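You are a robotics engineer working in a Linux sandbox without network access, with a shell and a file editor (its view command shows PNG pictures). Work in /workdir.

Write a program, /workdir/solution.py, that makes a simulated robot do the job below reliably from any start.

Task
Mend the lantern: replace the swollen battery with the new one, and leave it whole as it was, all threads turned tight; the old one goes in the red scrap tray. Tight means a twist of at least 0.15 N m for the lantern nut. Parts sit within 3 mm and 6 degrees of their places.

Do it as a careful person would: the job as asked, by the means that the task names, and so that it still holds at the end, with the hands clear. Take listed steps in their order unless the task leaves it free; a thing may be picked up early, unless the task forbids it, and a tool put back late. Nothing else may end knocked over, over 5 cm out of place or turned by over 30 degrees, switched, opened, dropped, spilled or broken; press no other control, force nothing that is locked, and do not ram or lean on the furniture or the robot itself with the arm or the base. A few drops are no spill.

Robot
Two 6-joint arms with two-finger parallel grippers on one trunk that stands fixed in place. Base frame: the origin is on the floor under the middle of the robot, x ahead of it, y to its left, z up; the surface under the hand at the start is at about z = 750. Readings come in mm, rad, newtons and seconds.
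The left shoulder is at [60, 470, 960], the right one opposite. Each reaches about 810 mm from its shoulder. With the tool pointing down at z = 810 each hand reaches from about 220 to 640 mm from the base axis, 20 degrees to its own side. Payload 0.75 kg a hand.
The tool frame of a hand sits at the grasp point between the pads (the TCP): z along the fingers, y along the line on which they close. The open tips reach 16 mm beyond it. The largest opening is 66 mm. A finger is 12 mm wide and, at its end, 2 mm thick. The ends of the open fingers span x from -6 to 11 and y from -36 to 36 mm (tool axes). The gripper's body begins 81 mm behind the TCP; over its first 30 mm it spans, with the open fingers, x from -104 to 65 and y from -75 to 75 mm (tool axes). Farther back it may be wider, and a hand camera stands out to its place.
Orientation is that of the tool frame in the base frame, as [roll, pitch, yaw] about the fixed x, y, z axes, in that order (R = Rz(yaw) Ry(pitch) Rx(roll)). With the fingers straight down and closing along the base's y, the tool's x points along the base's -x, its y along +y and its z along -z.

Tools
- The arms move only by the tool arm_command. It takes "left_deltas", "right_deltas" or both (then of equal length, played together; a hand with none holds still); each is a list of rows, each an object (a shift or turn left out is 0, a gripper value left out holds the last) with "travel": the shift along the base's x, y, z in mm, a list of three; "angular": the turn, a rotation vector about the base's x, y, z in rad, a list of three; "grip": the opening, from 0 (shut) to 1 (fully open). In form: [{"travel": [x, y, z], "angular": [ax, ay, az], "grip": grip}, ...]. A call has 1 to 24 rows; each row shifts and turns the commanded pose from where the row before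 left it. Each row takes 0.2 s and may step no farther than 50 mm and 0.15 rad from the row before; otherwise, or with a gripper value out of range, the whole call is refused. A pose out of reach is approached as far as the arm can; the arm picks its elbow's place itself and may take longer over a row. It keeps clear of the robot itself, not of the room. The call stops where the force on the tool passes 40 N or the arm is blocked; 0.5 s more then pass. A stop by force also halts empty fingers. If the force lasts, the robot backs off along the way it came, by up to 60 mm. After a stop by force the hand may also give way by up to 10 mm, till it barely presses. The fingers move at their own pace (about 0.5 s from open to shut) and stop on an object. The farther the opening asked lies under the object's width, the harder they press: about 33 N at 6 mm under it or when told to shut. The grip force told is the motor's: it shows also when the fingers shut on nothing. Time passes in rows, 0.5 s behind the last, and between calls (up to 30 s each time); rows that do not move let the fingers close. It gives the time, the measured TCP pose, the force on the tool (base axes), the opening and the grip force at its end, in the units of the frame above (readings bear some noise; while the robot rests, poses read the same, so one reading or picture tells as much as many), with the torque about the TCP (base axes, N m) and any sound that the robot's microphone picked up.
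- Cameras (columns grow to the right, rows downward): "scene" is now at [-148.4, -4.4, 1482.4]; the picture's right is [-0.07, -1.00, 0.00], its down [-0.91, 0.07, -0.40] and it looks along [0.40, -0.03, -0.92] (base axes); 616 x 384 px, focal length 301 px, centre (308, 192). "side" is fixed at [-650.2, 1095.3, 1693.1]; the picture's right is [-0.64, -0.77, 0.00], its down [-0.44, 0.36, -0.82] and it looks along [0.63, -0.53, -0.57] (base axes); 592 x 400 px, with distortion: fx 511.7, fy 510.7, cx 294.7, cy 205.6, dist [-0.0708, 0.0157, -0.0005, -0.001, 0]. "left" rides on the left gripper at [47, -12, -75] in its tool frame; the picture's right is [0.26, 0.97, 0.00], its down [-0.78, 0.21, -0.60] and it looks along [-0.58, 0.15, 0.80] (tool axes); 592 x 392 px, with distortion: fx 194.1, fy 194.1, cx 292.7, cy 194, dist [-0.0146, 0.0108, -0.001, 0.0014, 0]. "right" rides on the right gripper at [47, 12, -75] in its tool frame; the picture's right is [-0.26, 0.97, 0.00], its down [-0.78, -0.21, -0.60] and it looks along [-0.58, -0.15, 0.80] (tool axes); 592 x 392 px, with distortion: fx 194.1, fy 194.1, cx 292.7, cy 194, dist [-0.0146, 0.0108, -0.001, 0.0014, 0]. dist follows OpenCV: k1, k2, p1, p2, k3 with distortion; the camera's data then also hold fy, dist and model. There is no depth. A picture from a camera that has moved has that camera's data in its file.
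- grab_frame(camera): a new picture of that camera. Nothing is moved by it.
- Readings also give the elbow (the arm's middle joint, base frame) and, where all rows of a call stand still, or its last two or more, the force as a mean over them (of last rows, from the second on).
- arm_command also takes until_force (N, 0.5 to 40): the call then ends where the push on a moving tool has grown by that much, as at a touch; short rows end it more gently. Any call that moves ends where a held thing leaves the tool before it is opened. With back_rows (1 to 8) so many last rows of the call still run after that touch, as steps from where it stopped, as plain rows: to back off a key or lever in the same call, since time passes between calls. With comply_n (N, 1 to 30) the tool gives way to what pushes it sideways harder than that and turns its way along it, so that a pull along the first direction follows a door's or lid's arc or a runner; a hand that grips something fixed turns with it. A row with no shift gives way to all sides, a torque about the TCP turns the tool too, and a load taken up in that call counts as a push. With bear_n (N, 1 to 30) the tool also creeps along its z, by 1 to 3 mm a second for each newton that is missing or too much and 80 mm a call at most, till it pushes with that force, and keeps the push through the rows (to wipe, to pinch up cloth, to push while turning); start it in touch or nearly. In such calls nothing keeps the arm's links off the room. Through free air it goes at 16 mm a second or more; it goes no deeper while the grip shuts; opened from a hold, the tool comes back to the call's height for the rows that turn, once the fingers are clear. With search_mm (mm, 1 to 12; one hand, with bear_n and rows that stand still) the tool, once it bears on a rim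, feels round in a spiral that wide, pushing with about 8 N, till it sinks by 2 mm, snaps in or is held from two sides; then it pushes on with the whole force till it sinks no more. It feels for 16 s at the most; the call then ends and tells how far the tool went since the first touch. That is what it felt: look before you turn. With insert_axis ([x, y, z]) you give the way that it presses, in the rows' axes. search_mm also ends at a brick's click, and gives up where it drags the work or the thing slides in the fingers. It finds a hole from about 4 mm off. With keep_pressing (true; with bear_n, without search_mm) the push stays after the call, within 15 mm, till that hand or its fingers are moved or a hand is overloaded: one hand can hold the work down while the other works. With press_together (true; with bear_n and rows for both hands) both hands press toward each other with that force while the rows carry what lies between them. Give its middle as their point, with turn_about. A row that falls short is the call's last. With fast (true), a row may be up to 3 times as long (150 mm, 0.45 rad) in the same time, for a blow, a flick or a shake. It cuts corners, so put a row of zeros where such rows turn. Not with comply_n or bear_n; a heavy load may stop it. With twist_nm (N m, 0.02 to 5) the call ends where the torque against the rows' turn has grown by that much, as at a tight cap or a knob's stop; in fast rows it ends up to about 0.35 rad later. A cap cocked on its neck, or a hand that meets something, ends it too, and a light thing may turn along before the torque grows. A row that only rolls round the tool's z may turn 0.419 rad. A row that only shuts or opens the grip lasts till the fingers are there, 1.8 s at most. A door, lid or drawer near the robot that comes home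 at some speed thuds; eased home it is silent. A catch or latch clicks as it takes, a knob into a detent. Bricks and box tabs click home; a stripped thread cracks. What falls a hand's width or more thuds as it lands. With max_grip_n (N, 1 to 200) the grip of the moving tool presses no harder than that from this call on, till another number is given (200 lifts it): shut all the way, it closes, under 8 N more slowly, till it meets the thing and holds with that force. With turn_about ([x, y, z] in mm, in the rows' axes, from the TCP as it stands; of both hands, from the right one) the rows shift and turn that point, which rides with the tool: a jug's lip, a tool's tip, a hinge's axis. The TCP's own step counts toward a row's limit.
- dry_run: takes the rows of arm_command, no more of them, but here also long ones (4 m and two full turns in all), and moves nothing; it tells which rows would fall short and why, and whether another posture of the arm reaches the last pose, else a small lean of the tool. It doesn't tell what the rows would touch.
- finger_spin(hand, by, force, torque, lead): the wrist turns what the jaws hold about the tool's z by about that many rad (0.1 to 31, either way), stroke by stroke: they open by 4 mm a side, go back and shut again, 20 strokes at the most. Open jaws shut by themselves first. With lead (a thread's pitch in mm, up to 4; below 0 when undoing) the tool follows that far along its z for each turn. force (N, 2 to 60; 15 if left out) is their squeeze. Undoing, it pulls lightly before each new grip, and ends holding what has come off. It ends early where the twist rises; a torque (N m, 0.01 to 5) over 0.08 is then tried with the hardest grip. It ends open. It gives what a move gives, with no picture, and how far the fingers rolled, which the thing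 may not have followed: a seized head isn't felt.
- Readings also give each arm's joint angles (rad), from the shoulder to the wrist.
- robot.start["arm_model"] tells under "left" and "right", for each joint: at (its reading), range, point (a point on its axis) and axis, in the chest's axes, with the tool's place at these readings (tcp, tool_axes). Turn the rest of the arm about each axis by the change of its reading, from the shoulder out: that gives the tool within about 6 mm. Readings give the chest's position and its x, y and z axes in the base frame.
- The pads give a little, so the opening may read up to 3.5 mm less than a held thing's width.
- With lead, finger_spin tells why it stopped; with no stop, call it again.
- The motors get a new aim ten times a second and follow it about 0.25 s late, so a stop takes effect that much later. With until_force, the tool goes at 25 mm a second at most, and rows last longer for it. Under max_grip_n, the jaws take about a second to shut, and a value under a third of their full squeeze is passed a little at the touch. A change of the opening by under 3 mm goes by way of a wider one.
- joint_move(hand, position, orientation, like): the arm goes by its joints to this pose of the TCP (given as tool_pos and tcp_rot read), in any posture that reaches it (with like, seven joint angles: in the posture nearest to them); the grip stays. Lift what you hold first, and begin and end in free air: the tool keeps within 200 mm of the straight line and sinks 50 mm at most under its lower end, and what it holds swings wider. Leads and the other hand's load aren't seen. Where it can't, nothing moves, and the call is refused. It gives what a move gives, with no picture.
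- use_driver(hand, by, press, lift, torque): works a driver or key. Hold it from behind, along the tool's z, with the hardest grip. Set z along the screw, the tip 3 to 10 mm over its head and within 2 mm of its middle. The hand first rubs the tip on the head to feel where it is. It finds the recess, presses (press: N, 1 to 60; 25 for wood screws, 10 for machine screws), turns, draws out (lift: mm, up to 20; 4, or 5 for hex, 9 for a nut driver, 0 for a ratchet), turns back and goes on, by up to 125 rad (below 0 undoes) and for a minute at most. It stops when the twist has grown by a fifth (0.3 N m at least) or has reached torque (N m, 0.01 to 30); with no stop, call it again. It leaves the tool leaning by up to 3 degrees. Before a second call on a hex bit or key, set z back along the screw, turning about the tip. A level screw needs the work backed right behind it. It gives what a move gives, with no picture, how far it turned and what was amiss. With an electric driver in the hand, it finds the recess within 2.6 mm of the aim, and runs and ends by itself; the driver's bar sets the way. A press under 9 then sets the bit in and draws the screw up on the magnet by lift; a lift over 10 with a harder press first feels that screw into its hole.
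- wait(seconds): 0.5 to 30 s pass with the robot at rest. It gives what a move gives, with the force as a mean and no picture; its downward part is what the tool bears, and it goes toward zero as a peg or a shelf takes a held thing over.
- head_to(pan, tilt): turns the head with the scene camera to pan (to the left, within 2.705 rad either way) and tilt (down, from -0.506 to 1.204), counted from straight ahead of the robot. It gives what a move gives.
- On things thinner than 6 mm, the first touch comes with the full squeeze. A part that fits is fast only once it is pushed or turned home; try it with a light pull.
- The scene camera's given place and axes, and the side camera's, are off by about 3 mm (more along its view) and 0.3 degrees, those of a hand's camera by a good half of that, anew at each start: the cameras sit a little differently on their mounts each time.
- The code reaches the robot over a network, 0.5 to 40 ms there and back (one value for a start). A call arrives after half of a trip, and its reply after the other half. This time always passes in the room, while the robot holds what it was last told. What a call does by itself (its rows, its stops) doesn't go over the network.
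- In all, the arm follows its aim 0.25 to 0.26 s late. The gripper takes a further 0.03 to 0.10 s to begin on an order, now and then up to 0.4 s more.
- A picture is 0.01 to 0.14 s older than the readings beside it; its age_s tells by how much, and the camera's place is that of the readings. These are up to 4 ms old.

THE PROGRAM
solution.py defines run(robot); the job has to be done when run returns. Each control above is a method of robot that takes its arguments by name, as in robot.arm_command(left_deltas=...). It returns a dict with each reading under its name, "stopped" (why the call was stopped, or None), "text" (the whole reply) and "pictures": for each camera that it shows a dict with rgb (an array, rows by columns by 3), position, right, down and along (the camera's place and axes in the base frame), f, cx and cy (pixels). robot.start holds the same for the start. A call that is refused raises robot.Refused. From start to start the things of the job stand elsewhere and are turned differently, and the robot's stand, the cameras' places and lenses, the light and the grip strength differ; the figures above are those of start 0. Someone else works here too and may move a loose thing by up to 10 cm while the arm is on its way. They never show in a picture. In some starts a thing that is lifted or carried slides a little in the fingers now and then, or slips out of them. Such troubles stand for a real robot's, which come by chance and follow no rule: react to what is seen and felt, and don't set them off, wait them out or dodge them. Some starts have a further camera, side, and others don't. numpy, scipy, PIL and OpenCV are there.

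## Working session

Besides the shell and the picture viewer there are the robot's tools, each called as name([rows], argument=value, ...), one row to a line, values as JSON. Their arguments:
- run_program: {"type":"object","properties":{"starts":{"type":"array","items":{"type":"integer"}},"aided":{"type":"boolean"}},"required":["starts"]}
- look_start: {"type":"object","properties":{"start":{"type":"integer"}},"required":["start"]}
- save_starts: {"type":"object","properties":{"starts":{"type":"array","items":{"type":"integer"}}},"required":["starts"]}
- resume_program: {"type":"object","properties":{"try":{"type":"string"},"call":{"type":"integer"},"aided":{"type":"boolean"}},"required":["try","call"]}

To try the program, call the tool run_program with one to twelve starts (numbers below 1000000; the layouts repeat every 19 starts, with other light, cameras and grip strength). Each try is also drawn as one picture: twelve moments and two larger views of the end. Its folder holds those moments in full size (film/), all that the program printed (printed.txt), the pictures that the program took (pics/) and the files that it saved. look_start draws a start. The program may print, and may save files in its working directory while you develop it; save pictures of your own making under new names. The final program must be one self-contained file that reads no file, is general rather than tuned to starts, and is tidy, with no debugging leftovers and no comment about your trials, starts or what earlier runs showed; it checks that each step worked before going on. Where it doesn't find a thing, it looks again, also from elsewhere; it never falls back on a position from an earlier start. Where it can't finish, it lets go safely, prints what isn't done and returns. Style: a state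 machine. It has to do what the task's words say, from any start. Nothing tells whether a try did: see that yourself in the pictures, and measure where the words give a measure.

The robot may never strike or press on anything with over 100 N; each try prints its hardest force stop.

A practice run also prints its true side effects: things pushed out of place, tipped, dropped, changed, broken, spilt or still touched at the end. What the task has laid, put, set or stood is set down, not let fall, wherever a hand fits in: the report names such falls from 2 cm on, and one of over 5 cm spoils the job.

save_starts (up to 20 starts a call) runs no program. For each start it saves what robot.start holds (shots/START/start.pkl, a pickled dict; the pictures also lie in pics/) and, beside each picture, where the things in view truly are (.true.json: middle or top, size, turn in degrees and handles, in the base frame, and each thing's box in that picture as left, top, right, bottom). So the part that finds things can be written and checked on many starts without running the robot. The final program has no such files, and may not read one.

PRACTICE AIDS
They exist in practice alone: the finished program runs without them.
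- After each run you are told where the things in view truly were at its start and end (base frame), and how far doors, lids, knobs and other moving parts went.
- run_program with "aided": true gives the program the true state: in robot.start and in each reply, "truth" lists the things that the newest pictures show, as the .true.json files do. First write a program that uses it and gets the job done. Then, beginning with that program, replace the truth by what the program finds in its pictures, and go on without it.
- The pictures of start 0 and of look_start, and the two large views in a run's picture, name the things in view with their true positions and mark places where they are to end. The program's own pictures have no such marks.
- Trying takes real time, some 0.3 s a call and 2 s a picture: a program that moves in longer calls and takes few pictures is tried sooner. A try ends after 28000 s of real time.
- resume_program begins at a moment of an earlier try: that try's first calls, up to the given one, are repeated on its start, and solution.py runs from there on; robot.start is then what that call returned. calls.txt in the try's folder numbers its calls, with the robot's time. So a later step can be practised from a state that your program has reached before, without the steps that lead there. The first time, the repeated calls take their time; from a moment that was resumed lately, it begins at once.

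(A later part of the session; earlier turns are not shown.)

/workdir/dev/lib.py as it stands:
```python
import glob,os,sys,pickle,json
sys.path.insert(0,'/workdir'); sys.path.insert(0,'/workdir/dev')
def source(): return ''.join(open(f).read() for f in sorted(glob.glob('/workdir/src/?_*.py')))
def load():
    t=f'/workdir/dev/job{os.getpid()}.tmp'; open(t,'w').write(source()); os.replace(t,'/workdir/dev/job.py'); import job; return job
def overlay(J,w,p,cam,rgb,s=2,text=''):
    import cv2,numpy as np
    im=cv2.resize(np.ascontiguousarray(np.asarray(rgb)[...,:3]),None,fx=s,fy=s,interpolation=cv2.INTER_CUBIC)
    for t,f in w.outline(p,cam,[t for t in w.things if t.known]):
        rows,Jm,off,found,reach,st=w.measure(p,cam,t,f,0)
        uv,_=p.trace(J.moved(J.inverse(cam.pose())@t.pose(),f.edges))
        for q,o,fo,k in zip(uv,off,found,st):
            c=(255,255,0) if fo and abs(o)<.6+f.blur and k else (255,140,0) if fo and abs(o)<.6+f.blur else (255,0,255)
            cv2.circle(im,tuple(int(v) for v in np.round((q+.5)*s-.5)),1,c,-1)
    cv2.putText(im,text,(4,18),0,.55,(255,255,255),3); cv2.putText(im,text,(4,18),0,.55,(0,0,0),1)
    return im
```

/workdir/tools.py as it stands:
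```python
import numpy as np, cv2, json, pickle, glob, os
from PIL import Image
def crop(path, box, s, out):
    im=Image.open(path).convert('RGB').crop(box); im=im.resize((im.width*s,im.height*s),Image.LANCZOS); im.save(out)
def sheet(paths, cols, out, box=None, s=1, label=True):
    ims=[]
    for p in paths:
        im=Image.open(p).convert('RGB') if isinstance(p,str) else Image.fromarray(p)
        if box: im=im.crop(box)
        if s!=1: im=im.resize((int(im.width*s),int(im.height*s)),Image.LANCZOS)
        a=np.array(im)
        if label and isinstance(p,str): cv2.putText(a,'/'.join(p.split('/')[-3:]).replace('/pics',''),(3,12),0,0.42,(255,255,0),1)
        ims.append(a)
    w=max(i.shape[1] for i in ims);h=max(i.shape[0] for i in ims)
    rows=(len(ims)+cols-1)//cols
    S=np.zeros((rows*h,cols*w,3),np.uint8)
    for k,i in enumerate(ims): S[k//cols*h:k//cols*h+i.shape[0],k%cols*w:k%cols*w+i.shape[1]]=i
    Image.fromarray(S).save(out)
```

```bash
cd /workdir; cp -r src src_v10a; grep -n "not found\|STATE\|tray" runs/035_start190/log.txt | sed -n '/inspect/,$p' | cut -c1-200 | head -20; echo; sed -n '/STATE start_nut/,$p' runs/035_start191/log.txt | grep -v "    line" | cut -c1-220 | head -20; grep RETRIEVED runs/035_start191/log.txt | head -3; echo; sed -n '/PRACTICE DROP/,$p' runs/035_start53/log.txt | grep -v "    line" | cut -c1-200 | head -30; cat dev/ov.py
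```

```text
686:#662 t975 STATE inspect
724:#709 t1053 SETBACK inspect Setback('not found: scrap tray')
731:#717 t1064 STATE inspect
734:#719 t1065 STATE set_back
737:#721 t1068   look l [ 264.5  194.6 1098.9] y-60.8 t0.2 g37.8 0.2s | board[-3.7  0.   0.5]0 tray? swo[ 0.1 35.6 21. ]-107 tilt90/0 base[-1.7  0.8  0.5]0 deck[-3.3  0.4  0.6]0 globe[-3.1  1.2  0.4]0
739:#723 t1070   look l [264.  196.3 959.5] y-61.1 t0.4 g37.8 0.3s | board[-3.7  0.   0.5]0 tray? swo[ 0.2 35.5 21. ]-107 tilt90/0 base[-1.7  0.8  0.5]0 deck[-3.3  0.4  0.6]0 globe[-3.1  1.2  0.4]0 nu
749:#732 t1080   look l [264.4 196.1 922.7] y-61.0 t0.1 g37.8 0.3s | board[-3.7  0.   0.5]0 tray? swo[ 0.2 35.5 21. ]-107 tilt90/0 base[-1.6  0.8  0.5]0 deck[-3.3  0.4  0.6]0 globe[-3.1  1.2  0.4]0 nu
763:#746 t1097 STATE inspect
797:#787 t1167 SETBACK inspect Setback('not found: scrap tray')
804:#795 t1177 STATE inspect
838:#836 t1246 SETBACK inspect Setback('not found: scrap tray')
845:#844 t1256 STATE inspect
879:#885 t1325 SETBACK inspect Setback('not found: scrap tray')
886:#893 t1335 STATE inspect
920:#934 t1404 SETBACK inspect Setback('not found: scrap tray')
927:#942 t1414 STATE inspect
961:#983 t1483 SETBACK inspect Setback('not found: scrap tray')
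968:#991 t1494 STATE inspect

#405 t588 STATE start_nut
#405 t588   plan lantern nut None 0.0s
#405 t588   plan lantern nut None 0.0s
#405 t588 SETBACK start_nut Doubt('no arm can bring the lantern nut to a free spot')
#405 t588 RECOVER
#407 t590     grip 66.0 -> 66.0
#413 t598   look head 0.4s | board? tray[7.  2.2 0. ]-4 swo[-0.2  0.9 -0. ]-5 base[3.5 3.4 0.5]-0 deck[3.1 2.  0.3]-0 globe[ 3.1  2.2 -0.1]0 new[ 3.1  2.8 -0.1]-0 nut[3.  1.7 0. ]0
#413 t598 STATE start_nut
#413 t598   plan lantern nut None 0.0s
#413 t598   plan lantern nut None 0.0s
#413 t598 SETBACK start_nut Doubt('no arm can bring the lantern nut to a free spot')
#413 t598 RECOVER
#415 t600   look head 0.3s | board? tray[7.  2.3 0. ]-4 swo[-0.   0.9 -0. ]-4 base[3.5 3.3 0.5]-0 deck[3.1 1.9 0.3]-0 globe[ 3.1  2.1 -0. ]0 new[ 3.1  2.7 -0.1]-0 nut[3.  1.6 0. ]0
#415 t600 STATE start_nut
#415 t600   plan lantern nut None 0.0s
#415 t600   plan lantern nut None 0.0s
#415 t600 SETBACK start_nut Doubt('no arm can bring the lantern nut to a free spot')
#415 t600 RECOVER
#417 t602   look head 0.3s | board? tray[7.  2.3 0. ]-4 swo[ 0.  1. -0.]-4 base[3.6 3.3 0.5]-0 deck[3.2 1.8 0.3]-0 globe[ 3.1  2.1 -0. ]0 new[ 3.1  2.6 -0.1]-0 nut[3.  1.6 0. ]0
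#419 t603   look head 0.4s | board? tray[7.  2.3 0. ]-4 swo[ 0.1  1.  -0. ]-4 base[3.6 3.3 0.5]-0 deck[3.2 1.8 0.3]-0 globe[ 3.1  2.1 -0. ]0 new[ 3.1  2.6 -0.1]-0
#129 t189 RETRIEVED lantern nut None [279.1  -7.3 756. ] axis [  0.   0. 100.] truly ([276.0, -10.0, 764.0], 'yaw', 139.0, 'tilt', 0)
#316 t472 RETRIEVED lantern deck None [351.6 196.6 756. ] axis [  0.  -0. 100.] truly ([348.0, 194.0, 795.0], 'yaw', -177.0, 'tilt', 0)
#422 t610 RETRIEVED lantern nut None [279.1  -8.5 756. ] axis [  0.  -0. 100.] truly ([276.0, -10.0, 764.0], 'yaw', 139.0, 'tilt', 0)

#210 t302 PRACTICE DROP old lift 200 far 40
#210 t302 SETBACK scrap_old_battery Setback('practice drop')
#210 t302 RECOVER
#212 t304     grip 43 -> 42.7
#218 t311   look head 0.5s | board[ 5.2 -1.3  0.5]-0 tray? base[ 6.5 -1.   0.5]-0 deck[ 6.4 -0.6  0. ]-0 globe[ 5.  -1.8  0. ]0 nut[ 6.8 -0.8  0. ]0 new[ 4.9 -1.8  0. ]-1
#220 t313   look head 0.8s | board[ 5.2 -1.3  0.5]-0 tray? base[ 6.5 -1.1  0.5]-0 deck[ 6.4 -0.7  0. ]-0 globe[ 5.  -1.8  0. ]0 nut[ 7.  -0.7  0. ]0 new[ 4.8 -1.8  0. ]-1
#220 t313   tray filled False
#222 t315   look head 18.9s | board[ 5.2 -1.3  0.5]-0 tray? base[ 6.5 -1.1  0.5]-0 deck[ 6.4 -0.7  0. ]-0 globe[ 5.  -1.9  0. ]0 nut[ 7.  -0.7  0. ]0 new[ 4.8 -1.8  0. ]-1
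#225 t339   look l [476.3  83.  943.2] y-0.0 t0.1 g65.6 11.0s | board[ 5.2 -1.3  0.5]-0 tray? base[ 6.7 -1.1  0.5]-0 deck[ 6.1 -0.8  0. ]-0 globe[ 5.  -1.9  0. ]0 nut[ 6.2 -0.9  0. ]0
#228 t353   look l [326.6 -10.2 946.8] y-0.3 t0.4 g65.6 16.2s | board[ 5.2 -1.3  0.5]-0 base[ 6.6 -1.1  0.5]-0 deck[ 6.1 -0.4  0. ]-0 globe[ 5.1 -1.9  0. ]0 new[ 4.9 -1.8  0. ]-1
#233 t377   look head 20.0s | board[ 5.2 -1.3  0.5]-0 tray? base[ 6.6 -1.1  0.5]-0 deck[5.6 1.2 0. ]0 globe[ 5.1 -1.9  0. ]0 nut[ 6.2 -0.8  0. ]0 new[ 4.9 -1.8  0. ]-1
#236 t403   look r [ 307.2    4.9 1020. ] y3.4 t3.4 g65.9 0.6s | board[ 5.1 -1.3  0.5]-0 tray[ 4.5 -3.2  0. ]-0 base[ 7.1 -1.   0.5]-1 deck[ 6.4 -0.4  0. ]-0 globe[ 5.  -1.9  0. ]0 new[ 4.8 -1.8  0. ]
#239 t407   look r [455.7 -54.9 941.6] y-0.2 t0.3 g65.9 7.3s | board? tray[ 3.4 -1.9  0. ]-0 globe[ 4.6 -2.1  0. ]0 nut[ 6.3 -1.   0. ]0
#243 t418   look r [323.5 -12.5 943.5] y0.1 t0.4 g65.9 11.1s | board[ 5.  -1.4  0.5]-0 tray[ 3.1 -2.5  0. ]-0 base[ 6.9 -1.1  0.5]-1 deck[ 6.8 -0.5  0. ]-0 globe[ 4.4 -2.1  0. ]0 new[ 4.2 -0.8  0. ]-1
#248 t438   look head 20.2s | board[ 5.  -1.4  0.5]-0 tray? base[ 6.1 -4.8  0.5]-1 deck[ 6.3 -4.   0. ]-0 globe[ 4.9 -5.1  0. ]0 nut[ 6.3 -1.   0. ]0 new[ 3.5 -4.6  0. ]-1
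#251 t463   look l [456.4  58.7 946.4] y0.0 t0.1 g65.6 13.2s | board[ 5.  -1.4  0.5]-0 tray? base[ 6.7 -1.7  0.5]-0 deck[ 6.1 -0.7  0. ]-0 globe[ 4.4 -2.4  0. ]0 nut[ 6.2 -1.   0. ]0
#254 t480   look l [324.8 -14.9 941.2] y-0.0 t0.5 g65.6 14.8s | board[ 5.  -1.4  0.5]-0 base[ 6.7 -1.4  0.5]-0 deck[ 6.2 -0.6  0. ]-0 globe[ 4.4 -2.2  0. ]0 new[ 4.4 -1.5  0. ]-0
#258 t499   look l [509.8 123.4 946.5] y0.1 t0.1 g65.6 7.0s | board? tray? deck[ 6.1 -0.7  0. ]-0 nut[ 6.2 -1.   0. ]0
#262 t511   look l [ 320.3  211.  1027.7] y-0.3 t0.3 g65.6 15.1s | board[ 5.  -1.4  0.5]-0 tray? base[ 6.6 -1.4  0.5]-0 deck[ 6.1 -0.7  0. ]-0 globe[ 4.3 -2.1  0. ]0 nut[ 6.9 -1.   0. ]0 new[ 4.4 -1.6
#265 t530   look l [535.8 157.6 948.9] y0.2 t0.5 g65.6 5.9s | board? nut[ 6.1 -1.3  0. ]0
#271 t547   look r [ 296.4   12.5 1023.2] y0.1 t0.2 g65.9 13.7s | board[ 5.1 -1.4  0.5]-0 tray[10.3 -2.8  0. ]0 base[ 6.6 -1.3  0.5]-0 deck[ 6.1 -0.8  0. ]-0 globe[ 4.4 -2.   0. ]0 new[ 4.5 -1.4  0. ]
#274 t564   look r [437.5 -45.9 945.2] y0.0 t0.4 g65.9 6.7s | board[ 5.1 -1.4  0.5]-0 tray[ 3.  -2.5  0. ]-0 base[ 6.6 -1.3  0.5]-0 globe[ 4.4 -2.   0. ]0 nut[ 6.  -1.2  0. ]0
#277 t573   look r [451.5 -58.8 942.9] y-0.0 t0.1 g65.9 6.7s | board[ 5.1 -1.4  0.5]-0 tray[ 3.1 -2.3  0. ]-0 globe[ 4.4 -1.9  0. ]0 nut[ 6.  -1.1  0. ]0
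#283 t590   look l [ 321.5  259.8 1026.4] y-68.6 t0.1 g65.6 16.0s | board[ 5.1 -1.4  0.5]-0 tray? base[ 6.6 -1.3  0.5]-0 deck[ 6.2 -0.9  0. ]-0 globe[ 4.4 -1.9  0. ]0 nut[ 6.  -1.1  0. ]0 new[ 4.5 -1.
#286 t610   look l [479.4  89.7 944. ] y0.1 t0.4 g65.6 10.2s | board[ 5.1 -1.4  0.5]-0 tray? base[ 6.5 -1.3  0.5]-0 deck[ 6.1 -0.9  0. ]-0 globe[ 4.4 -2.   0. ]0 nut[ 6.  -1.1  0. ]0
#289 t623   look l [532.5 157.1 938.6] y0.1 t0.8 g65.6 6.1s | board? nut[ 6.  -1.2  0. ]0
#295 t640   look r [ 322.7    0.7 1025.7] y68.8 t0.6 g65.9 16.8s | board[ 5.1 -1.4  0.5]-0 tray[ 4.3 -2.2  0. ]0 base[ 6.5 -1.3  0.5]-0 deck[ 6.1 -0.8  0. ]-0 globe[ 4.4 -1.9  0. ]0 nut[ 6.  -1.1  0. 
#298 t662   look r [318.8 -11.8 936.5] y0.1 t0.9 g65.9 9.7s | board[ 5.1 -1.4  0.5]-0 tray[ 4.1 -2.3  0. ]0 base[ 6.5 -1.3  0.5]-0 deck[6.5 0.3 0. ]0 globe[ 4.4 -1.9  0. ]0 new[ 4.4 -1.3  0. ]-0
#304 t682   look l [501.6 240.2 944.2] y0.0 t0.3 g65.6 6.5s | board[ 5.1 -1.4  0.5]-0 deck[6.3 0.1 0. ]0 nut[ 5.9 -1.1  0. ]0
#308 t695   look l [ 320.8  151.2 1022.5] y86.3 t0.4 g65.6 11.8s | board[ 5.  -1.4  0.5]-0 base[ 6.5 -1.3  0.5]-0 deck[ 6.2 -0.3  0. ]0 nut[7.8 0.8 0. ]0
import sys,glob; sys.path.insert(0,'/workdir')
from tools import sheet
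from PIL import Image; import numpy as np
a=sys.argv[1:]; ims=[]; run=None; cols=2; s=.62; box=None
for x in a:
    if '_' in x: run=glob.glob(f'/workdir/runs/{x}')[0]
    elif x[0]=='c': cols=int(x[1:])
    elif x[0]=='s': s=float(x[1:])
    elif x[0]=='b': box=tuple(map(int,x[1:].split(',')))
    else: ims.append(np.array(Image.open(f'{run}/ov/{int(x):04d}.jpg')))
sheet(ims,cols,'/workdir/v/a.png',s=s,box=box)
```

```bash
cd /workdir/dev; python ov.py 035_start53 222 228 243 298 035_start190 $(ls ../runs/035_start190/ov | sed 's/.jpg//' | awk '$1>662' | head -2 | tr '\n' ' ') c2 s0.75; sed -n '686,724p' ../runs/035_start190/log.txt | grep -v "    line" | cut -c1-170; grep -n "tray\[" ../runs/035_start190/log.txt | tail -3 | cut -c1-200; sed -n 1,74p ../src/c_shapes.py | sed -n 42,74p
```

```text
#662 t975 STATE inspect
#664 t976     grip 38 -> 37.8
#670 t985   look head 0.4s | board[-3.8  0.   0.5]0 base[-1.   0.5  0.5]2 deck[-2.7  0.1  0.5]2 globe[-2.5  0.9  0.4]0 nut[-2.6  0.5  0. ]0 new[-2.2  1.1  0.3]2
#670 t985   lost yaw 0.24
#672 t986   look head 0.8s | board[-3.8  0.   0.5]0 base[-1.   0.5  0.5]2 deck[-2.7  0.1  0.5]2 globe[-2.4  1.   0.4]0 nut[-2.5  0.5  0. ]0 new[-2.   1.1  0.3]2
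#674 t988   look head 0.7s | board[-3.8  0.   0.5]0 base[-1.   0.4  0.5]2 deck[-2.6 -0.   0.5]2 globe[-2.4  0.8  0.4]0 nut[-2.5  0.4  0.1]0 new[-2.   0.9  0.3]1
#676 t991   look head 0.8s | board[-3.8  0.   0.5]0 base[-0.8  1.9  0.5]-0 deck[-2.5  1.5  0.5]-0 globe[-2.2  2.4  0.4]0 nut[-2.3  1.9  0.1]0 new[-1.1  2.2  0.3]-0
#679 t995   look l [ 268.   255.9 1022.3] y0.0 t0.2 g65.7 0.9s | board[-3.8  0.   0.5]0 base[-1.7  1.2  0.5]0 deck[-3.4  0.7  0.6]0 globe[-3.1  1.6  0.4]0 nut[-3.3  1.   
#685 t1006   look r [ 244.8   35.5 1026.4] y-0.0 t0.2 g65.9 1.0s | board[-3.8  0.   0.5]0 base[-1.7  0.9  0.5]0 deck[-3.4  0.5  0.6]0 globe[-3.2  1.4  0.4]0 nut[-3.3  0.7
#691 t1017   look l [ 267.3  301.9 1023. ] y-69.0 t0.2 g65.7 0.9s | board[-3.8  0.   0.5]0 base[-1.8  0.9  0.5]0 deck[-3.5  0.5  0.6]0 globe[-3.2  1.3  0.4]0 nut[-3.4  0.
#697 t1029   look r [ 262.8   27.3 1026.8] y68.9 t0.4 g65.9 1.4s | board[-3.8  0.   0.5]0 base[-1.8  0.9  0.5]0 deck[-3.5  0.5  0.6]0 globe[-3.2  1.3  0.4]0 nut[-3.4  0.7
#703 t1041   look l [ 267.6  195.2 1023.8] y86.0 t0.5 g65.7 0.6s | board[-3.7  0.   0.5]0 base[-1.7  0.8  0.5]0 deck[-3.4  0.4  0.6]0 globe[-3.2  1.3  0.4]0 nut[-3.4  0.7
#709 t1053   look r [ 233.3   33.6 1026.4] y-86.3 t0.1 g65.9 0.6s | board[-3.7  0.   0.5]0
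#709 t1053 SETBACK inspect Setback('not found: scrap tray')
370:#350 t581   look l [ 297.3   81.6 1101.4] y135.6 t4.9 g43.1 0.5s | board[-3.9  0.2  0.5]0 tray[-4.5 -0.3  0. ]-0 swo[-1.6 35.9 21. ]-108 tilt90/0 base[-2.3  1.7  0.5]1 deck[-3.3  2.   0. ]-1 globe
385:#364 t597   look l [338.2  15.4 820.5] y135.4 t11.7 g43.1 0.5s | board[-3.9  0.2  0.5]0 tray[-4.5 -0.1  0. ]-0 swo[-1.6 36.1 21. ]-108 tilt90/0 base[-1.8  0.8  0.5]0 new[-4.2  0.9 -0. ]0
393:#372 t604   look l [338.8  14.5 844.2] y135.5 t11.7 g33.2 0.5s | new[-3.9  0.5  1. ]-0 tilt1/0 board[-3.9  0.2  0.5]0 tray[-4.6 -0.1  0. ]-0 swo[-1.9 36.1 21. ]-107 tilt90/0 base[-1.8  0.9  0.5]1
    return [Block(way * (half - 2) - extent, way * (half - 2) + extent + Z * height)
            for way in (X, Y, -X, -Y) for extent in [half * (X + Y) - (half - 2) * np.abs(way)]]


def toppled(*half_widths):
    return [(pose((-31, 0, height), turn(Y * np.pi / 2) @ turn(Z * k * np.pi / 2)), [((0, 0, 31), 'grey')])
            for k, height in enumerate(half_widths * 2)]


BOARD = Shape('repair board', [], [Feature(box_outline(box(210, 105, -5.5, 3.8), 8), 'azure')],
              [((x, 0, 0), 'azure') for x in (-170, 170)], 12, np.pi)
TRAY = Shape('scrap tray', [box(60, 60, 0, 4), *walls(60, 30)],
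             [Feature(box_outline(box(60, 60, 1.5, 29.5), 6), 'warm')], [((0, 0, 4), 'warm')], 7, np.pi / 2)
BASE = Shape('lantern base', [box(50, 29, 0, RIM), box(46, 24.8, RIM, LIP), drum(3, RIM, ROD_TIP)],
             [Feature(box_outline(box(49.8, 29, 4.7, 50.7)), 'green', against='no green'),
              Feature(box_outline(box(46, 24.8, 50.7, LIP)), 'green', -1, 0.6, 'lantern base')],
             [((x, 0, RIM), 'green') for x in (-48, 48)], 3, np.pi)
DECK = Shape('lantern deck', [box(50, 29, 0, 24), drum(24.5, 24, 26.4), drum(11, 26, 78)],
             [Feature(box_outline(box(50, 29, 0, 24)), 'green', against='no green'),
              Feature(drum_outline(24.5, 24, 26.4), 'green', -1, 0.6),
              Feature(ring(3.7, 78, count=16), 'light', -1)],
             [((x, 0, 24), 'green') for x in (-40, 40)], 4, np.pi,
             Grip(72, [20], 38, [side * np.pi / 2 + skew for skew in (0, -0.3, 0.3) for side in (1, -1)],
                  best_lean=-0.4))
GLOBE = Shape('lantern globe', [drum(27.5, 0, 60), drum(29, 60, 65.4), drum(14, 65, 67.5)],
              [Feature(drum_outline(29, 60.3, 65.4, 48), 'green', against='no green'),
               Feature(ring(3.5, 68, count=16), 'green', -1)],
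              [((x, 0, 67), 'green') for x in (-20, 20)], 3, 0, Grip(65, [55.5], 66, ALL_ROUND))
NUT = Shape('lantern nut', [drum(13.5, 0, 16)],
            [Feature(drum_outline(13.1, 1.5, 16.4, 47), 'warm', blur=0.9),
             Feature(ring(3.1, 16, count=16), 'light', -1)],
            [((0, 8, 16), 'warm')], 2, 0,
            Grip(18.5, [26.5], 38, ALL_ROUND, [0], play=GRIPPED * [0.2, 0.1, 0, 1, 1, 1]))
```

View /workdir/v/a.png

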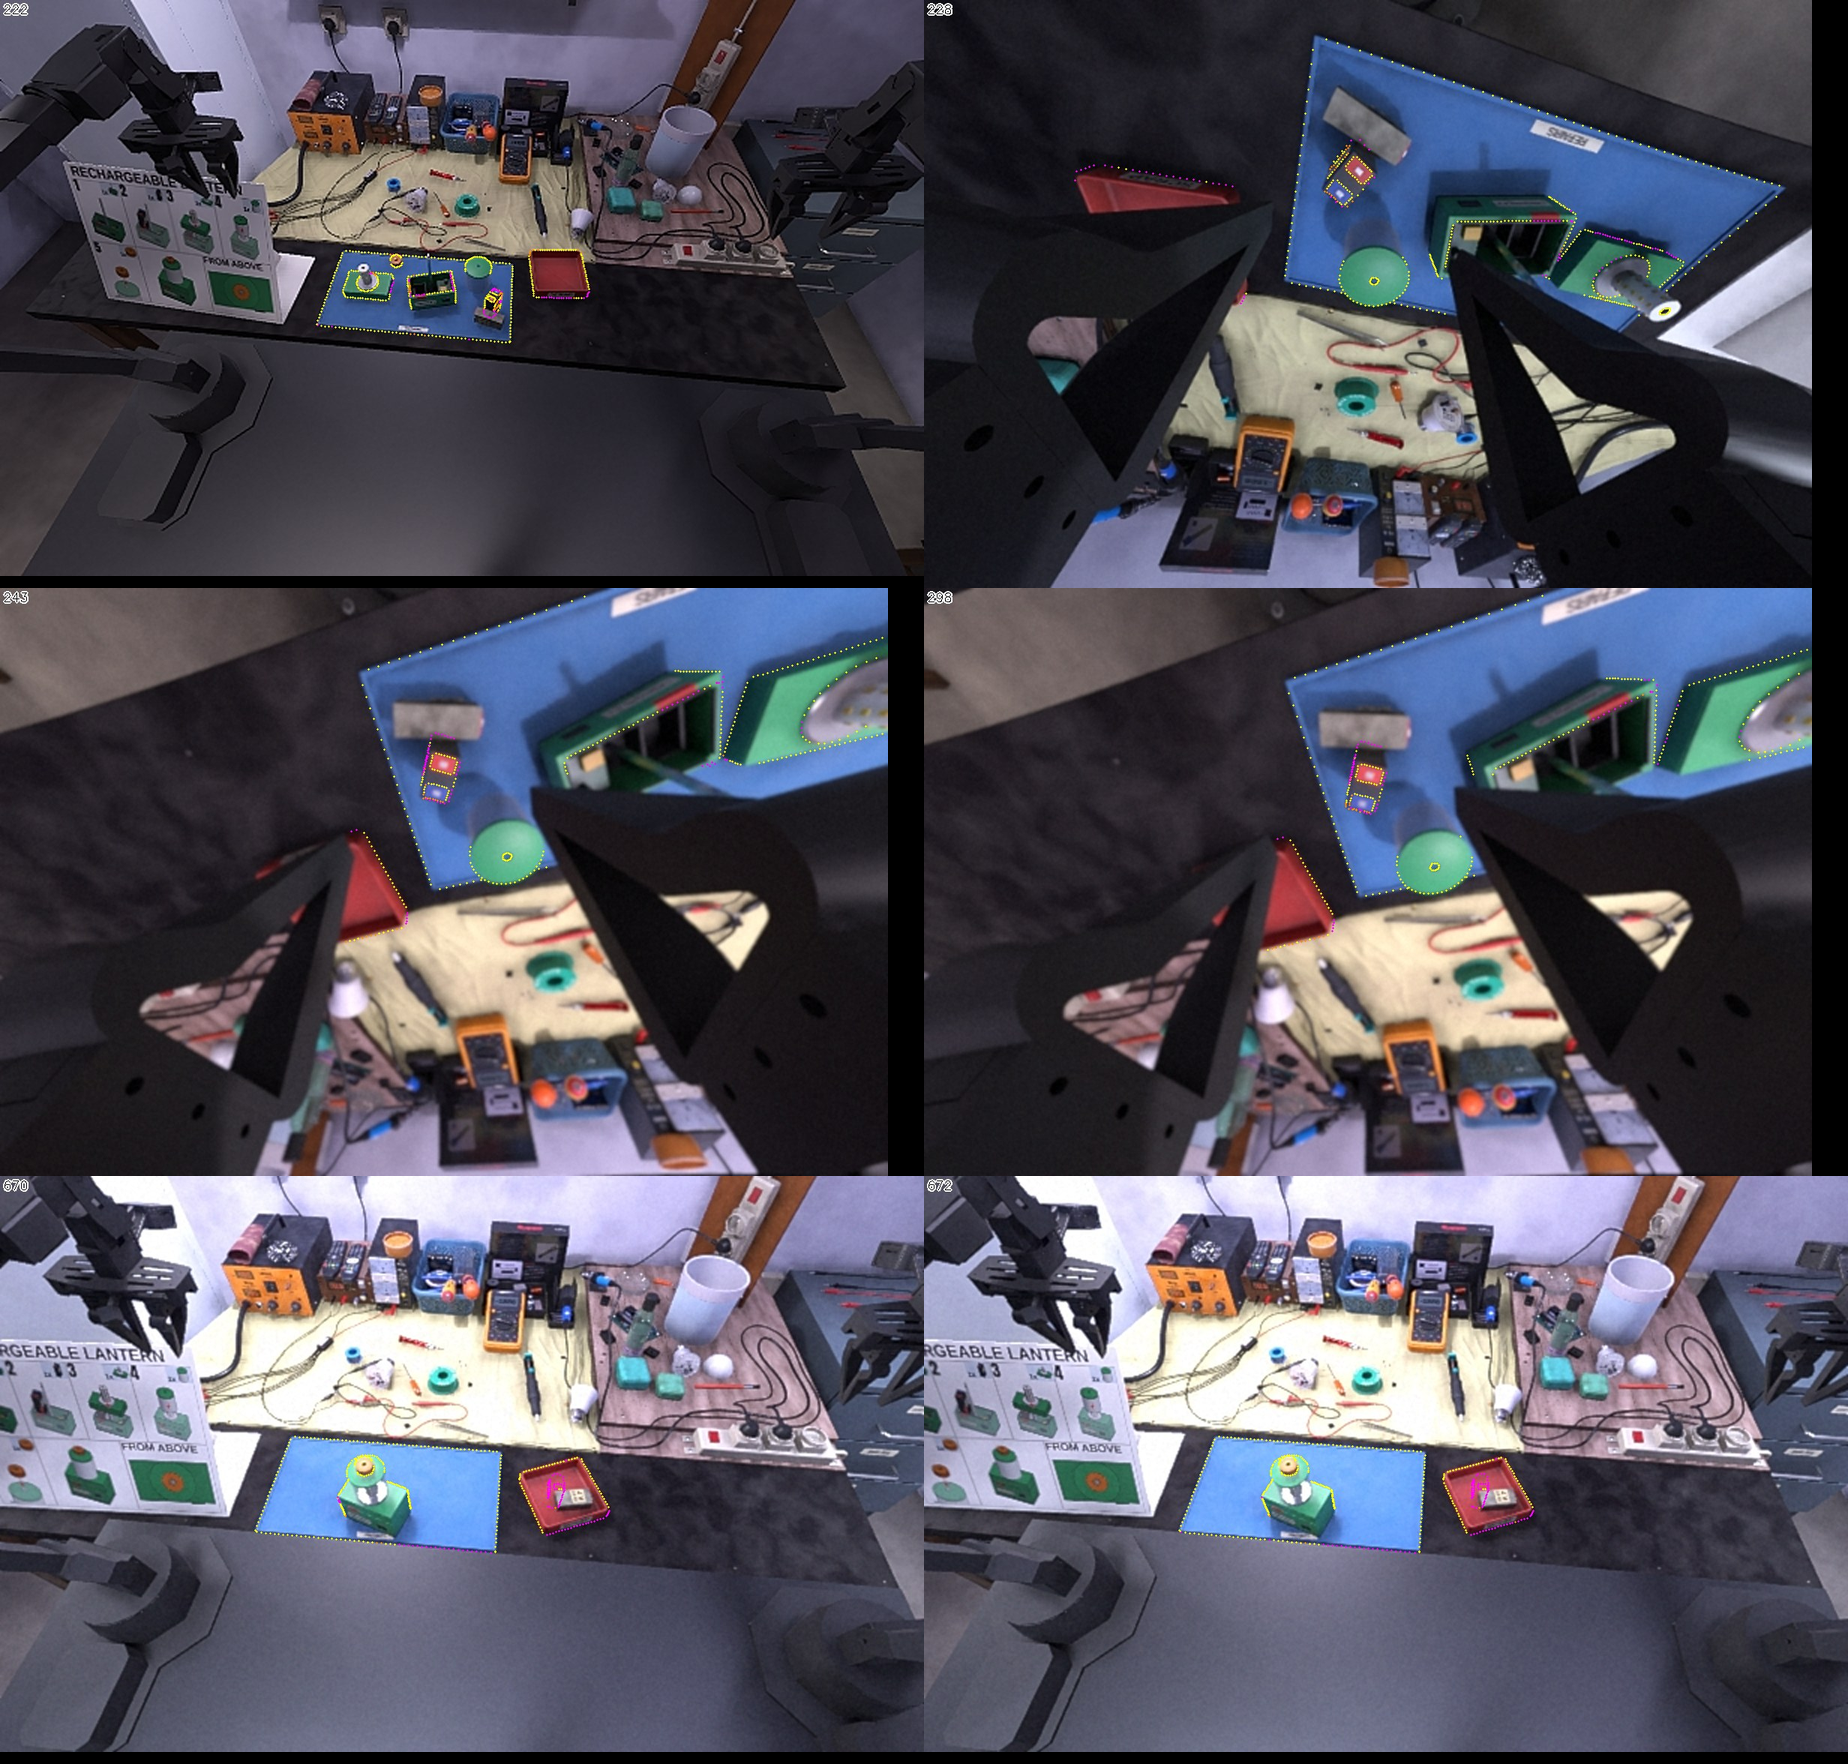

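```bash
cd /workdir/dev; cat vw.py | head -40; cat events.py; grep -n "STATE\|SETBACK\|PRACTICE\|RETRIEVED\|STOP\|plan " ../runs/035_start190/log.txt | sed -n '/scrap_old/,/fit_deck/p' | cut -c1-200; grep -n "swo\[" ../runs/035_start190/log.txt | grep -m2 -B0 "tilt90" | cut -c1-200; ls ../runs/035_start53/*.pkl ../runs/035_start191/*.pkl | head -40
```

```text
import pickle,numpy as np,cv2,glob
from lib import load
J=load()
def views(run):
    out=[]
    with open(f'/workdir/runs/{run}/views.pkl','rb') as f:
        while True:
            try: out.append(pickle.load(f))
            except EOFError: return out
def rgb(v): return cv2.imdecode(v['jpg'],1)
def pic(v): return J.Picture(dict(v['pic'],rgb=rgb(v)))
def rect(v,T,o,u,w,ur,wr,s=6):
    """picture warped onto plane o+a*u+b*w of frame T"""
    a,b=np.meshgrid(np.arange(ur[0],ur[1],1/s),np.arange(wr[1],wr[0],-1/s))
    P=np.array(o)+a[...,None]*u+b[...,None]*w
    px=pic(v).project(J.apply(J.inverse(v['cam'])@T,P))
    im=cv2.remap(rgb(v),px.astype(np.float32),None,cv2.INTER_CUBIC)
    for k in range(int(np.ceil(ur[0]/10))*10,ur[1],10): im[::6,int((k-ur[0])*s)]=(255,255,0) if k else (255,0,255)
    for k in range(int(np.ceil(wr[0]/10))*10,wr[1],10): im[min(int((wr[1]-k)*s),len(im)-1),::6]=(255,255,0) if k else (255,0,255)
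    cv2.putText(im,str(v['n']),(2,12),0,.45,(255,255,255),1)
    return im
H=dict(base=74.5,deck=39,globe=34,nut=8,battery=32,board=-1.5,tray=15)
def gauge(v):
    """estimate = G @ truth, from the board"""
    tr=v['truth'].get('blue repair board'); T=v['things']['repair board']
    if not tr: return None
    A=J.upright(tr['centre'],np.radians(tr['yaw']))@J.pose((0,0,1.5)); 
    if abs(J.wrap(J.yaw_of(A)-J.yaw_of(T)))>2: A=A@J.upright((0,0,0),np.pi)
    G=T@J.inverse(A); G[2,3]=0
    return G
def true(v,name):
    tr=v['truth'].get(name); G=gauge(v)
    if not tr or G is None or 'centre' not in tr: return None
    return G@J.upright(tr['centre'],np.radians(tr['yaw']))@J.pose((0,0,-H[name.split()[-1]]))
"""jumps of things that no hand was near"""
import sys
from vw import *
np.set_printoptions(linewidth=200,suppress=True,precision=0)
for run in sys.argv[1:]:
    last={}; tools=[]; print(run)
    for v in views(run):
        if v['tool'] is not None: tools.append((v['n'],v['tool'][:3,3]))
        for n,t in v['truth'].items():
            c=t.get('centre',t.get('top'))
            if c is None: continue
            c=np.array(c)
            if n in last and np.linalg.norm(c-last[n][1])>6:
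                near=min([np.linalg.norm(p-q) for k,p in tools if k>=last[n][0] for q in (c,last[n][1])],default=999)
                if near>62 and not (n in('lantern base','lantern deck','lantern globe','swollen battery','new battery') and np.linalg.norm(c-last[n][1])<20 and near<170): print('  ',last[n][0],'->',v['n'],n,last[n][1],c-last[n][1],'near',round(near),'tilt',t.get('tilt'))
            last[n]=(v['n'],c)
187:#185 t256 STATE scrap_old_battery
188:#185 t256   plan swollen battery ('left', 'lean 0.40', '[ 326.2 -111.   754. ] y-90.0 t0.0') 0.1s
205:#200 t275   plan swollen battery ('left', 'lean 0.37', '[ 326.1 -111.2  754. ] y-90.0 t0.0') 0.1s
229:#222 t304 STATE fit_new_battery
230:#222 t304   plan new battery ('left', 'lean -0.20', '[272.9 214.6 761. ] y-93.6 t0.0') 0.0s
246:#237 t326   plan new battery ('left', 'lean -0.20', '[272.9 214.6 761. ] y-93.6 t0.0') 0.0s
248:   #239 arm_command STOP/SOUND TEXT heard: thud
249:#240 t334 PRACTICE DROP new lift 220 far 45
250:#240 t334 SETBACK fit_new_battery Setback('practice drop')
270:#265 t397 RETRIEVED new battery None [277.   49.6 767.4] axis [-10. -99.   1.] truly ([280.0, 50.0, 767.0], 'yaw', -32.0, 'tilt', 90)
271:#265 t397 STATE fit_new_battery
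272:#265 t397   plan new battery None 3.9s
273:#265 t397   plan new battery None 1.2s
274:#265 t397   plan new battery None 1.2s
275:#265 t397 SETBACK fit_new_battery Doubt('no arm can bring the new battery to a free spot')
282:#273 t416 STATE fit_new_battery
283:#273 t416   plan new battery None 4.5s
284:#273 t416   plan new battery None 1.2s
285:#273 t416   plan new battery None 1.2s
286:#273 t416 SETBACK fit_new_battery Doubt('no arm can bring the new battery to a free spot')
293:#280 t465 RETRIEVED new battery None [275.8  49.8 768.1] axis [  -9. -100.   -2.] truly ([280.0, 50.0, 767.0], 'yaw', -32.0, 'tilt', 90)
294:#280 t465 STATE fit_new_battery
295:#280 t465   plan new battery None 4.2s
296:#280 t465   plan new battery ('left', 'lean -1.20', '[236.5  66.  767. ] y-44.9 t90.0') 1.7s
312:#294 t492   plan new battery ('left', 'lean -1.20', '[236.5  65.9 767. ] y-44.9 t90.0') 1.6s
328:#308 t509   plan new battery ('right', 'lean 0.80', '[338.5  14.2 756. ] y135.1 t0.0') 2.9s
350:#329 t544   plan new battery ('right', 'lean 0.80', '[338.5  14.2 756. ] y135.1 t0.0') 1.0s
366:#344 t566   plan new battery ('left', 'lean -0.20', '[272.9 215.4 761. ] y-93.6 t0.0') 0.0s
394:#372 t604   plan new battery ('left', 'lean -0.20', '[272.8 214.8 761. ] y-93.4 t0.0') 0.0s
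418:#394 t636 STATE fit_deck
228:#222 t304   look l [ 326.5 -117.2  864.6] y89.5 t23.6 g43.1 0.4s | board[-2.7  0.4  0.5]0 tray[-5.1 -3.1  0. ]-0 swo[-1.5 33.1 21. ]-108 tilt90/0 new[-4.4 -3.9  0. ]-1
242:#234 t323   look l [276.1  12.3 821.7] y-97.4 t11.6 g43.1 0.4s | tray[-8.6 -7.8  0. ]12 swo[-8.8 26.9 21. ]-95 tilt90/0 new[-3.6 -0.2  0. ]-1
../runs/035_start191/ck_0000_survey.pkl
../runs/035_start191/ck_0013_gain_room.pkl
../runs/035_start191/ck_0013_unscrew_nut.pkl
../runs/035_start191/ck_0129_remove_globe.pkl
../runs/035_start191/ck_0129_unscrew_nut.pkl
../runs/035_start191/ck_0161_remove_deck.pkl
../runs/035_start191/ck_0194_find_old_battery.pkl
../runs/035_start191/ck_0198_scrap_old_battery.pkl
../runs/035_start191/ck_0264_fit_new_battery.pkl
../runs/035_start191/ck_0303_fit_deck.pkl
../runs/035_start191/ck_0316_fit_deck.pkl
../runs/035_start191/ck_0362_fit_globe.pkl
../runs/035_start191/ck_0405_start_nut.pkl
../runs/035_start191/ck_0413_start_nut.pkl
../runs/035_start191/ck_0415_start_nut.pkl
../runs/035_start191/ck_0422_start_nut.pkl
../runs/035_start191/ck_0435_start_nut.pkl
../runs/035_start191/ck_0448_start_nut.pkl
../runs/035_start191/ck_0461_start_nut.pkl
../runs/035_start191/ck_0474_start_nut.pkl
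../runs/035_start191/views.pkl
../runs/035_start53/ck_0000_survey.pkl
../runs/035_start53/ck_0013_gain_room.pkl
../runs/035_start53/ck_0013_unscrew_nut.pkl
../runs/035_start53/ck_0125_remove_globe.pkl
../runs/035_start53/ck_0154_remove_deck.pkl
../runs/035_start53/ck_0185_find_old_battery.pkl
../runs/035_start53/ck_0189_scrap_old_battery.pkl
../runs/035_start53/views.pkl
```

```bash
cd /workdir; cat runs/0[2-3]*/printed.txt | grep -v "practice\|dict(\|mended\|tight with" | sed 's/stopped in row [0-9]*//; s/[0-9.]* mm/N mm/' | cut -c1-130 | sort | uniq -c | sort -rn | head -50
```

```text
     16 start_nut: no arm can bring the lantern nut to a free spot
     11 scrap_old_battery: not found: swollen battery
      8 unscrew_nut: no arm can turn the nut
      8 fit_new_battery: not found: new battery
      7 scrap_old_battery: the fingers were held up over the swollen battery
      6 unscrew_nut: not found: lantern nut
      6 inspect: not found: scrap tray
      6 fit_new_battery: no arm can bring the new battery to a free spot
      5 scrap_old_battery: the swollen battery has moved
      4 tighten_nut: the turn failed: the nut has left the fingers
      4 start_nut: the lantern nut is not where it was
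      4 fit_new_battery: the goal has moved
      4 fit_new_battery: no arm can bring the lantern deck to a free spot
      3 scrap_old_battery: the swollen battery has left the fingers
      3 remove_deck: the left arm did not get there:  (left hand): the held thing left the tool; the commanded pose is now the measured on
      3 fit_new_battery: the fingers were held up over the new battery
      3 fit_deck: the left arm did not get there:  (left hand): the held thing left the tool; the commanded pose is now the measured one
      3 Not done: scrap old battery, and all that follows it.
      2 unscrew_nut: the left arm was stopped:  (left hand): the held thing left the tool; the commanded pose is now the measured one
      2 scrap_old_battery: no arm can bring the lantern deck to a free spot
      2 remove_deck: the lantern deck has left the fingers
      2 fit_new_battery: the new battery has moved
      2 fit_globe: the lantern globe is not where it was
      2 find_old_battery: the old battery is not to be seen
      2 Traceback (most recent call last):
      2 Not done: unscrew nut, and all that follows it.
      2 Not done: start nut, and all that follows it.
      2   File "<frozen runpy>", line 88, in _run_code
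      2   File "<frozen runpy>", line 203, in _run_module_as_main
      1 up [298.1, -103.4, 928.1] [-3.1, -0.326, 3.131] [0.892, 0.483, 0.0, 1.361, 0.229, 1.538, 0.86] None ["right joints allow a turn ab
      1 up 240 [301.6, -101.5, 1123.0] [-3.129, -0.304, 3.136] [0.888, 0.546, 0.0, 0.583, 0.283, 2.197, 1.035] None ['right hand out of re
      1 unscrew_nut: no arm can bring the lantern nut to a free spot
      1 time: 877.5
      1 tilt [297.5, -102.2, 943.8] [-3.126, -0.302, 3.138] [0.895, 0.447, 0.0, 1.36, 0.227, 1.539, 0.866] None ["right joints allow a tur
      1 still [622.5, -299.3, 889.1] [-3.138, -0.018, -3.14] [0.295, 1.121, 0.0, 0.276, 0.002, 1.765, 0.293] None ["right joints allow a t
      1 still [301.3, -101.1, 1123.0] [-3.131, -0.307, 3.138] [0.888, 0.546, 0.0, 0.583, 0.286, 2.197, 1.035] None ["right joints allow a 
      1 still [300.9, -100.9, 885.1] [-3.136, -0.302, 3.138] [0.888, 0.517, 0.0, 1.452, 0.236, 1.377, 0.82] None ["right joints allow a tu
      1 still [300.3, -101.1, 948.1] [-3.14, -0.003, 3.14] [0.993, 0.321, 0.0, 1.511, 0.002, 1.312, 0.995] None ["right joints allow a tur
      1 start_nut: the lantern nut has moved
      1 scrap_old_battery: the scrap tray has moved
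      1 scrap_old_battery: the new battery has moved
      1 scrap_old_battery: the left arm did not get there: out of reach
      1 scrap_old_battery: the left arm did not get there:  (left hand): the held thing left the tool; the commanded pose is now the measu
      1 roll 4 [622.1, -301.9, 881.7] [3.109, 0.007, -1.142] [0.29, 1.141, 0.0, 0.258, 0.002, 1.775, -1.71] None ['right hand out of reach
      1 roll -4 [621.9, -303.0, 878.3] [-3.113, 0.026, 1.148] [0.29, 1.143, 0.0, 0.269, -0.002, 1.768, 2.283] None ["right joints allow a 
      1 right_wrist_torque: [0.0, 0.0, 0.0]
      1 right_tool_pos: [300.1, -429.4, 1096.5]
      1 right_tcp_rot: [-3.14, -0.012, -3.14]
```

```bash
cd /workdir/dev; sed -n 205,228p ../runs/035_start190/log.txt | cut -c1-210; grep -n "^#2[12][0-9] " ../runs/035_start190/raw.txt | cut -c1-200; python ov.py 035_start190 $(ls ../runs/035_start190/ov | sed 's/.jpg//' | awk '$1>203 && $1<223' | tail -4 | tr '\n' ' ') c2 s0.6
```

```text
#200 t275   plan swollen battery ('left', 'lean 0.37', '[ 326.1 -111.2  754. ] y-90.0 t0.0') 0.1s
#201 t279     line l [274.  213.8 992.2] err [-0.7  0.9  0.5] [9. 1. 5.] F [1.8, -1.2, -7.6]
#202 t282     line l [318.7 -95.7 992.2] err [ 1.4 -1.  -3.6] [10.  5. -3.] F [-9.1, 18.4, -6.3]
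#203 t282   look l [320.7 -97.8 989.3] y89.5 t20.8 g33.2 1.0s | swo[-4.8  0.7 -6. ]0 tilt2/2 board[-2.7  0.3  0.5]0 tray[-2.7 -0.7  0. ]0 base[-1.8  0.6  0.5]0 deck[-2.9  1.5  0. ]-0 globe[-2.8  0.3 -0. ]0 new[
#204 t285     line l [ 327.2 -111.4  867.3] err [ 0.9 -0.3 -6.2] [12.  2.  4.] F [-0.6, 0.3, 3.0]
#205 t285   look l [ 327.1 -113.7  860.2] y90.2 t22.0 g33.2 1.0s | swo[-5.3 -2.  -5.6]0 tilt1/2 board[-2.7  0.4  0.5]0 tray[-5.  -3.2  0. ]0 new[-4.3 -4.2  0. ]-1
#206 t287     line l [ 324.4 -113.2  865.8] err [-0.8  2.5 -2.4] [ 7.  3. -2.] F [10.9, -20.4, -2.7]
#207 t288     line l [ 324.4 -113.2  865.8] err [-1.4  1.1 -2. ] [10. -2.  0.] F [-7.6, 15.7, -0.5]
#208 t289     line l [ 324.4 -113.2  865.8] err [2.2 0.2 1.1] [-2. -5. -3.] F [-4.6, 8.9, -1.8]
#209 t290     line l [ 324.4 -113.2  860.3] err [ 1.6  1.7 -4.9] [9. 4. 6.] F [-2.0, 6.6, 1.2]
#210 t292     line l [ 324.4 -113.2  854.7] err [ 0.  -0.1 -0.1] [ 2.  2. -2.] F [10.3, -17.7, -3.2]
#211 t293     line l [ 324.4 -113.2  849.1] err [0.  0.5 2. ] [ 2.  2. -1.] F [-3.9, 6.2, -1.8]
#212 t294     line l [ 324.4 -113.2  843.6] err [-0.4  1.9 -7.3] [16.  7. -1.] F [-4.5, 9.6, 0.6]
#213 t295     line l [ 324.4 -113.2  838. ] err [-0.9  1.1 -4.1] [ 9.  7. -3.] F [10.2, -18.7, -4.0]
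#214 t296     line l [ 324.4 -113.2  832.5] err [-0.7  2.  -4.3] [3. 3. 4.] F [10.2, -18.9, -4.0]
#215 t297     line l [ 324.4 -113.2  826.9] err [-0.2  0.7 -2.5] [ 9.  3. -4.] F [-9.0, 16.9, 0.5]
#216 t298     line l [ 324.4 -113.2  821.4] err [ 0.8 -0.4  3.6] [1. 0. 1.] F [3.4, -5.8, 1.8]
#217 t299     line l [ 324.4 -113.2  815.8] err [ 1.3 -0.9  4.6] [-3. -1.  1.] F [-2.1, 5.0, 7.0]
#217 t299   lower 40.0..-10.0 -> -5.4
#218 t299   look l [ 325.5 -114.7  820.3] y89.9 t23.7 g33.2 0.7s | swo[-5.5 -2.1 -4.7]0 tilt1/0 tray[-5.1 -3.1  0. ]0 new[-4.3 -4.   0. ]-1
#218 t299   seated swollen battery [ 1.6 -1.6 -4.7] 0.3
#220 t302     grip 43 -> 43.1
#221 t304     line l [ 326.2 -117.4  867.1] err [ 0.7  0.4 -2.2] [ 6. -1. -1.] F [-0.4, -1.7, -5.7]
#222 t304   look l [ 326.5 -117.2  864.6] y89.5 t23.6 g43.1 0.4s | board[-2.7  0.4  0.5]0 tray[-5.1 -3.1  0. ]-0 swo[-1.5 33.1 21. ]-108 tilt90/0 new[-4.4 -3.9  0. ]-1
163:#210 l n2 d[-0.4 -4.8 26.2] a[-43. -25.  -5.] -> [330.5, -109.7, 857.1] j[1066  913  848  257 1026 2576] g33.2 F[10.3, -17.7, -3.2] T-0.09 
164:#211 l n4 d[  2.2   2.9 -21.1] a[23.  9.  6.] -> [330.5, -109.1, 853.6] j[1066  913  860  257 1014 2574] g33.2 F[-3.9, 6.2, -1.8] T0.05 
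165:#212 l n4 d[ -1.    2.3 -21.9] a[22. 11. -2.] -> [330.1, -107.8, 838.8] j[1066  935  864  257 1005 2571] g33.2 F[-4.5, 9.6, 0.6] T-0.05 
166:#213 l n2 d[ 1.8 -4.8 26.4] a[-45. -20.   1.] -> [329.7, -108.6, 836.4] j[1066  935  874  265  990 2562] g33.2 F[10.2, -18.7, -4.0] T-0.05 
167:#214 l n2 d[ 0.7  0.1 -5.7] a[ 2. -2.  2.] -> [330.0, -107.7, 830.6] j[1066  935  897  265  962 2562] g33.2 F[10.2, -18.9, -4.0] T-0.08 
168:#215 l n2 d[ -1.9   2.8 -32. ] a[39. 21. -6.] -> [330.5, -109.0, 826.9] j[1066  951  878  265  970 2557] g33.2 F[-9.0, 16.9, 0.5] T0.05 
169:#216 l n2 d[ 0.3 -1.2  4.7] a[-19.  -7.   5.] -> [331.5, -110.1, 827.4] j[1066  951  876  265  962 2560] g33.2 F[3.4, -5.8, 1.8] T-0.12 
170:#217 l n5 d[ -0.6   3.1 -21.2] a[23.  8. -1.] -> [332.1, -110.6, 822.9] j[1066  956  883  267  946 2557] g33.2 F[-2.1, 5.0, 7.0] T-0.03 
171:#219 l n1 d[ 2.6 -4.8 23.3] a[-27. -12.   0.] -> [332.7, -113.0, 829.2] j[1066  956  862  269  962 2555] g33.2 F[-8.8, 15.9, 0.1] T0.05 
172:#220 l n1 d[0. 0. 0.] a[0. 0. 0.] -> [332.8, -113.3, 829.7] j[1066  956  860  269  963 2559] g43.1 F[-3.1, 4.1, 1.6] T-0.1 
173:#221 l n7 d[ 1.  -2.9 65.6] a[-28. -16.  -5.] -> [333.1, -112.9, 867.5] j[1066  918  805  250 1058 2587] g43.1 F[-0.4, -1.7, -5.7] T0.06 
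174:#223 l n7 d[-2.2  4.6 47.1] a[50. 22. -8.] -> [332.0, -113.8, 948.4] j[1068  923  525  225 1333 2646] g43.1 F[-10.4, 19.9, -4.0] T0.03 
175:#224 l n24 d[-49.1 114.2  18.4] a[   -7.  -571. -2916.] -> [284.4, 0.3, 949.9] j[1100  496 1236   68 1264 -264] g43.1 F[6.5, -14.2, 1.0] T-0.05 
176:#225 l n4 d[-4.9 12.1 -0.2] a[ -59.  -27. -310.] -> [279.2, 11.7, 950.8] j[1068  429 1351  155 1189 -644] g43.1 F[6.8, -13.9, 0.6] T-0.08 
177:#227 l n5 d[  -0.5    0.7 -108.9] a[40. 22.  2.] -> [280.0, 15.0, 864.1] j[1063  520 1504  182  949 -695] g43.1 F[0.6, -1.6, 4.7] T-0.06 
178:#229 l n4 d[  1.6   0.1 -18.3] a[ 4. -3.  5.] -> [280.7, 15.5, 844.8] j[1061  555 1515  185  916 -698] g43.1 F[-3.5, 4.6, 1.6] T0.02 
```

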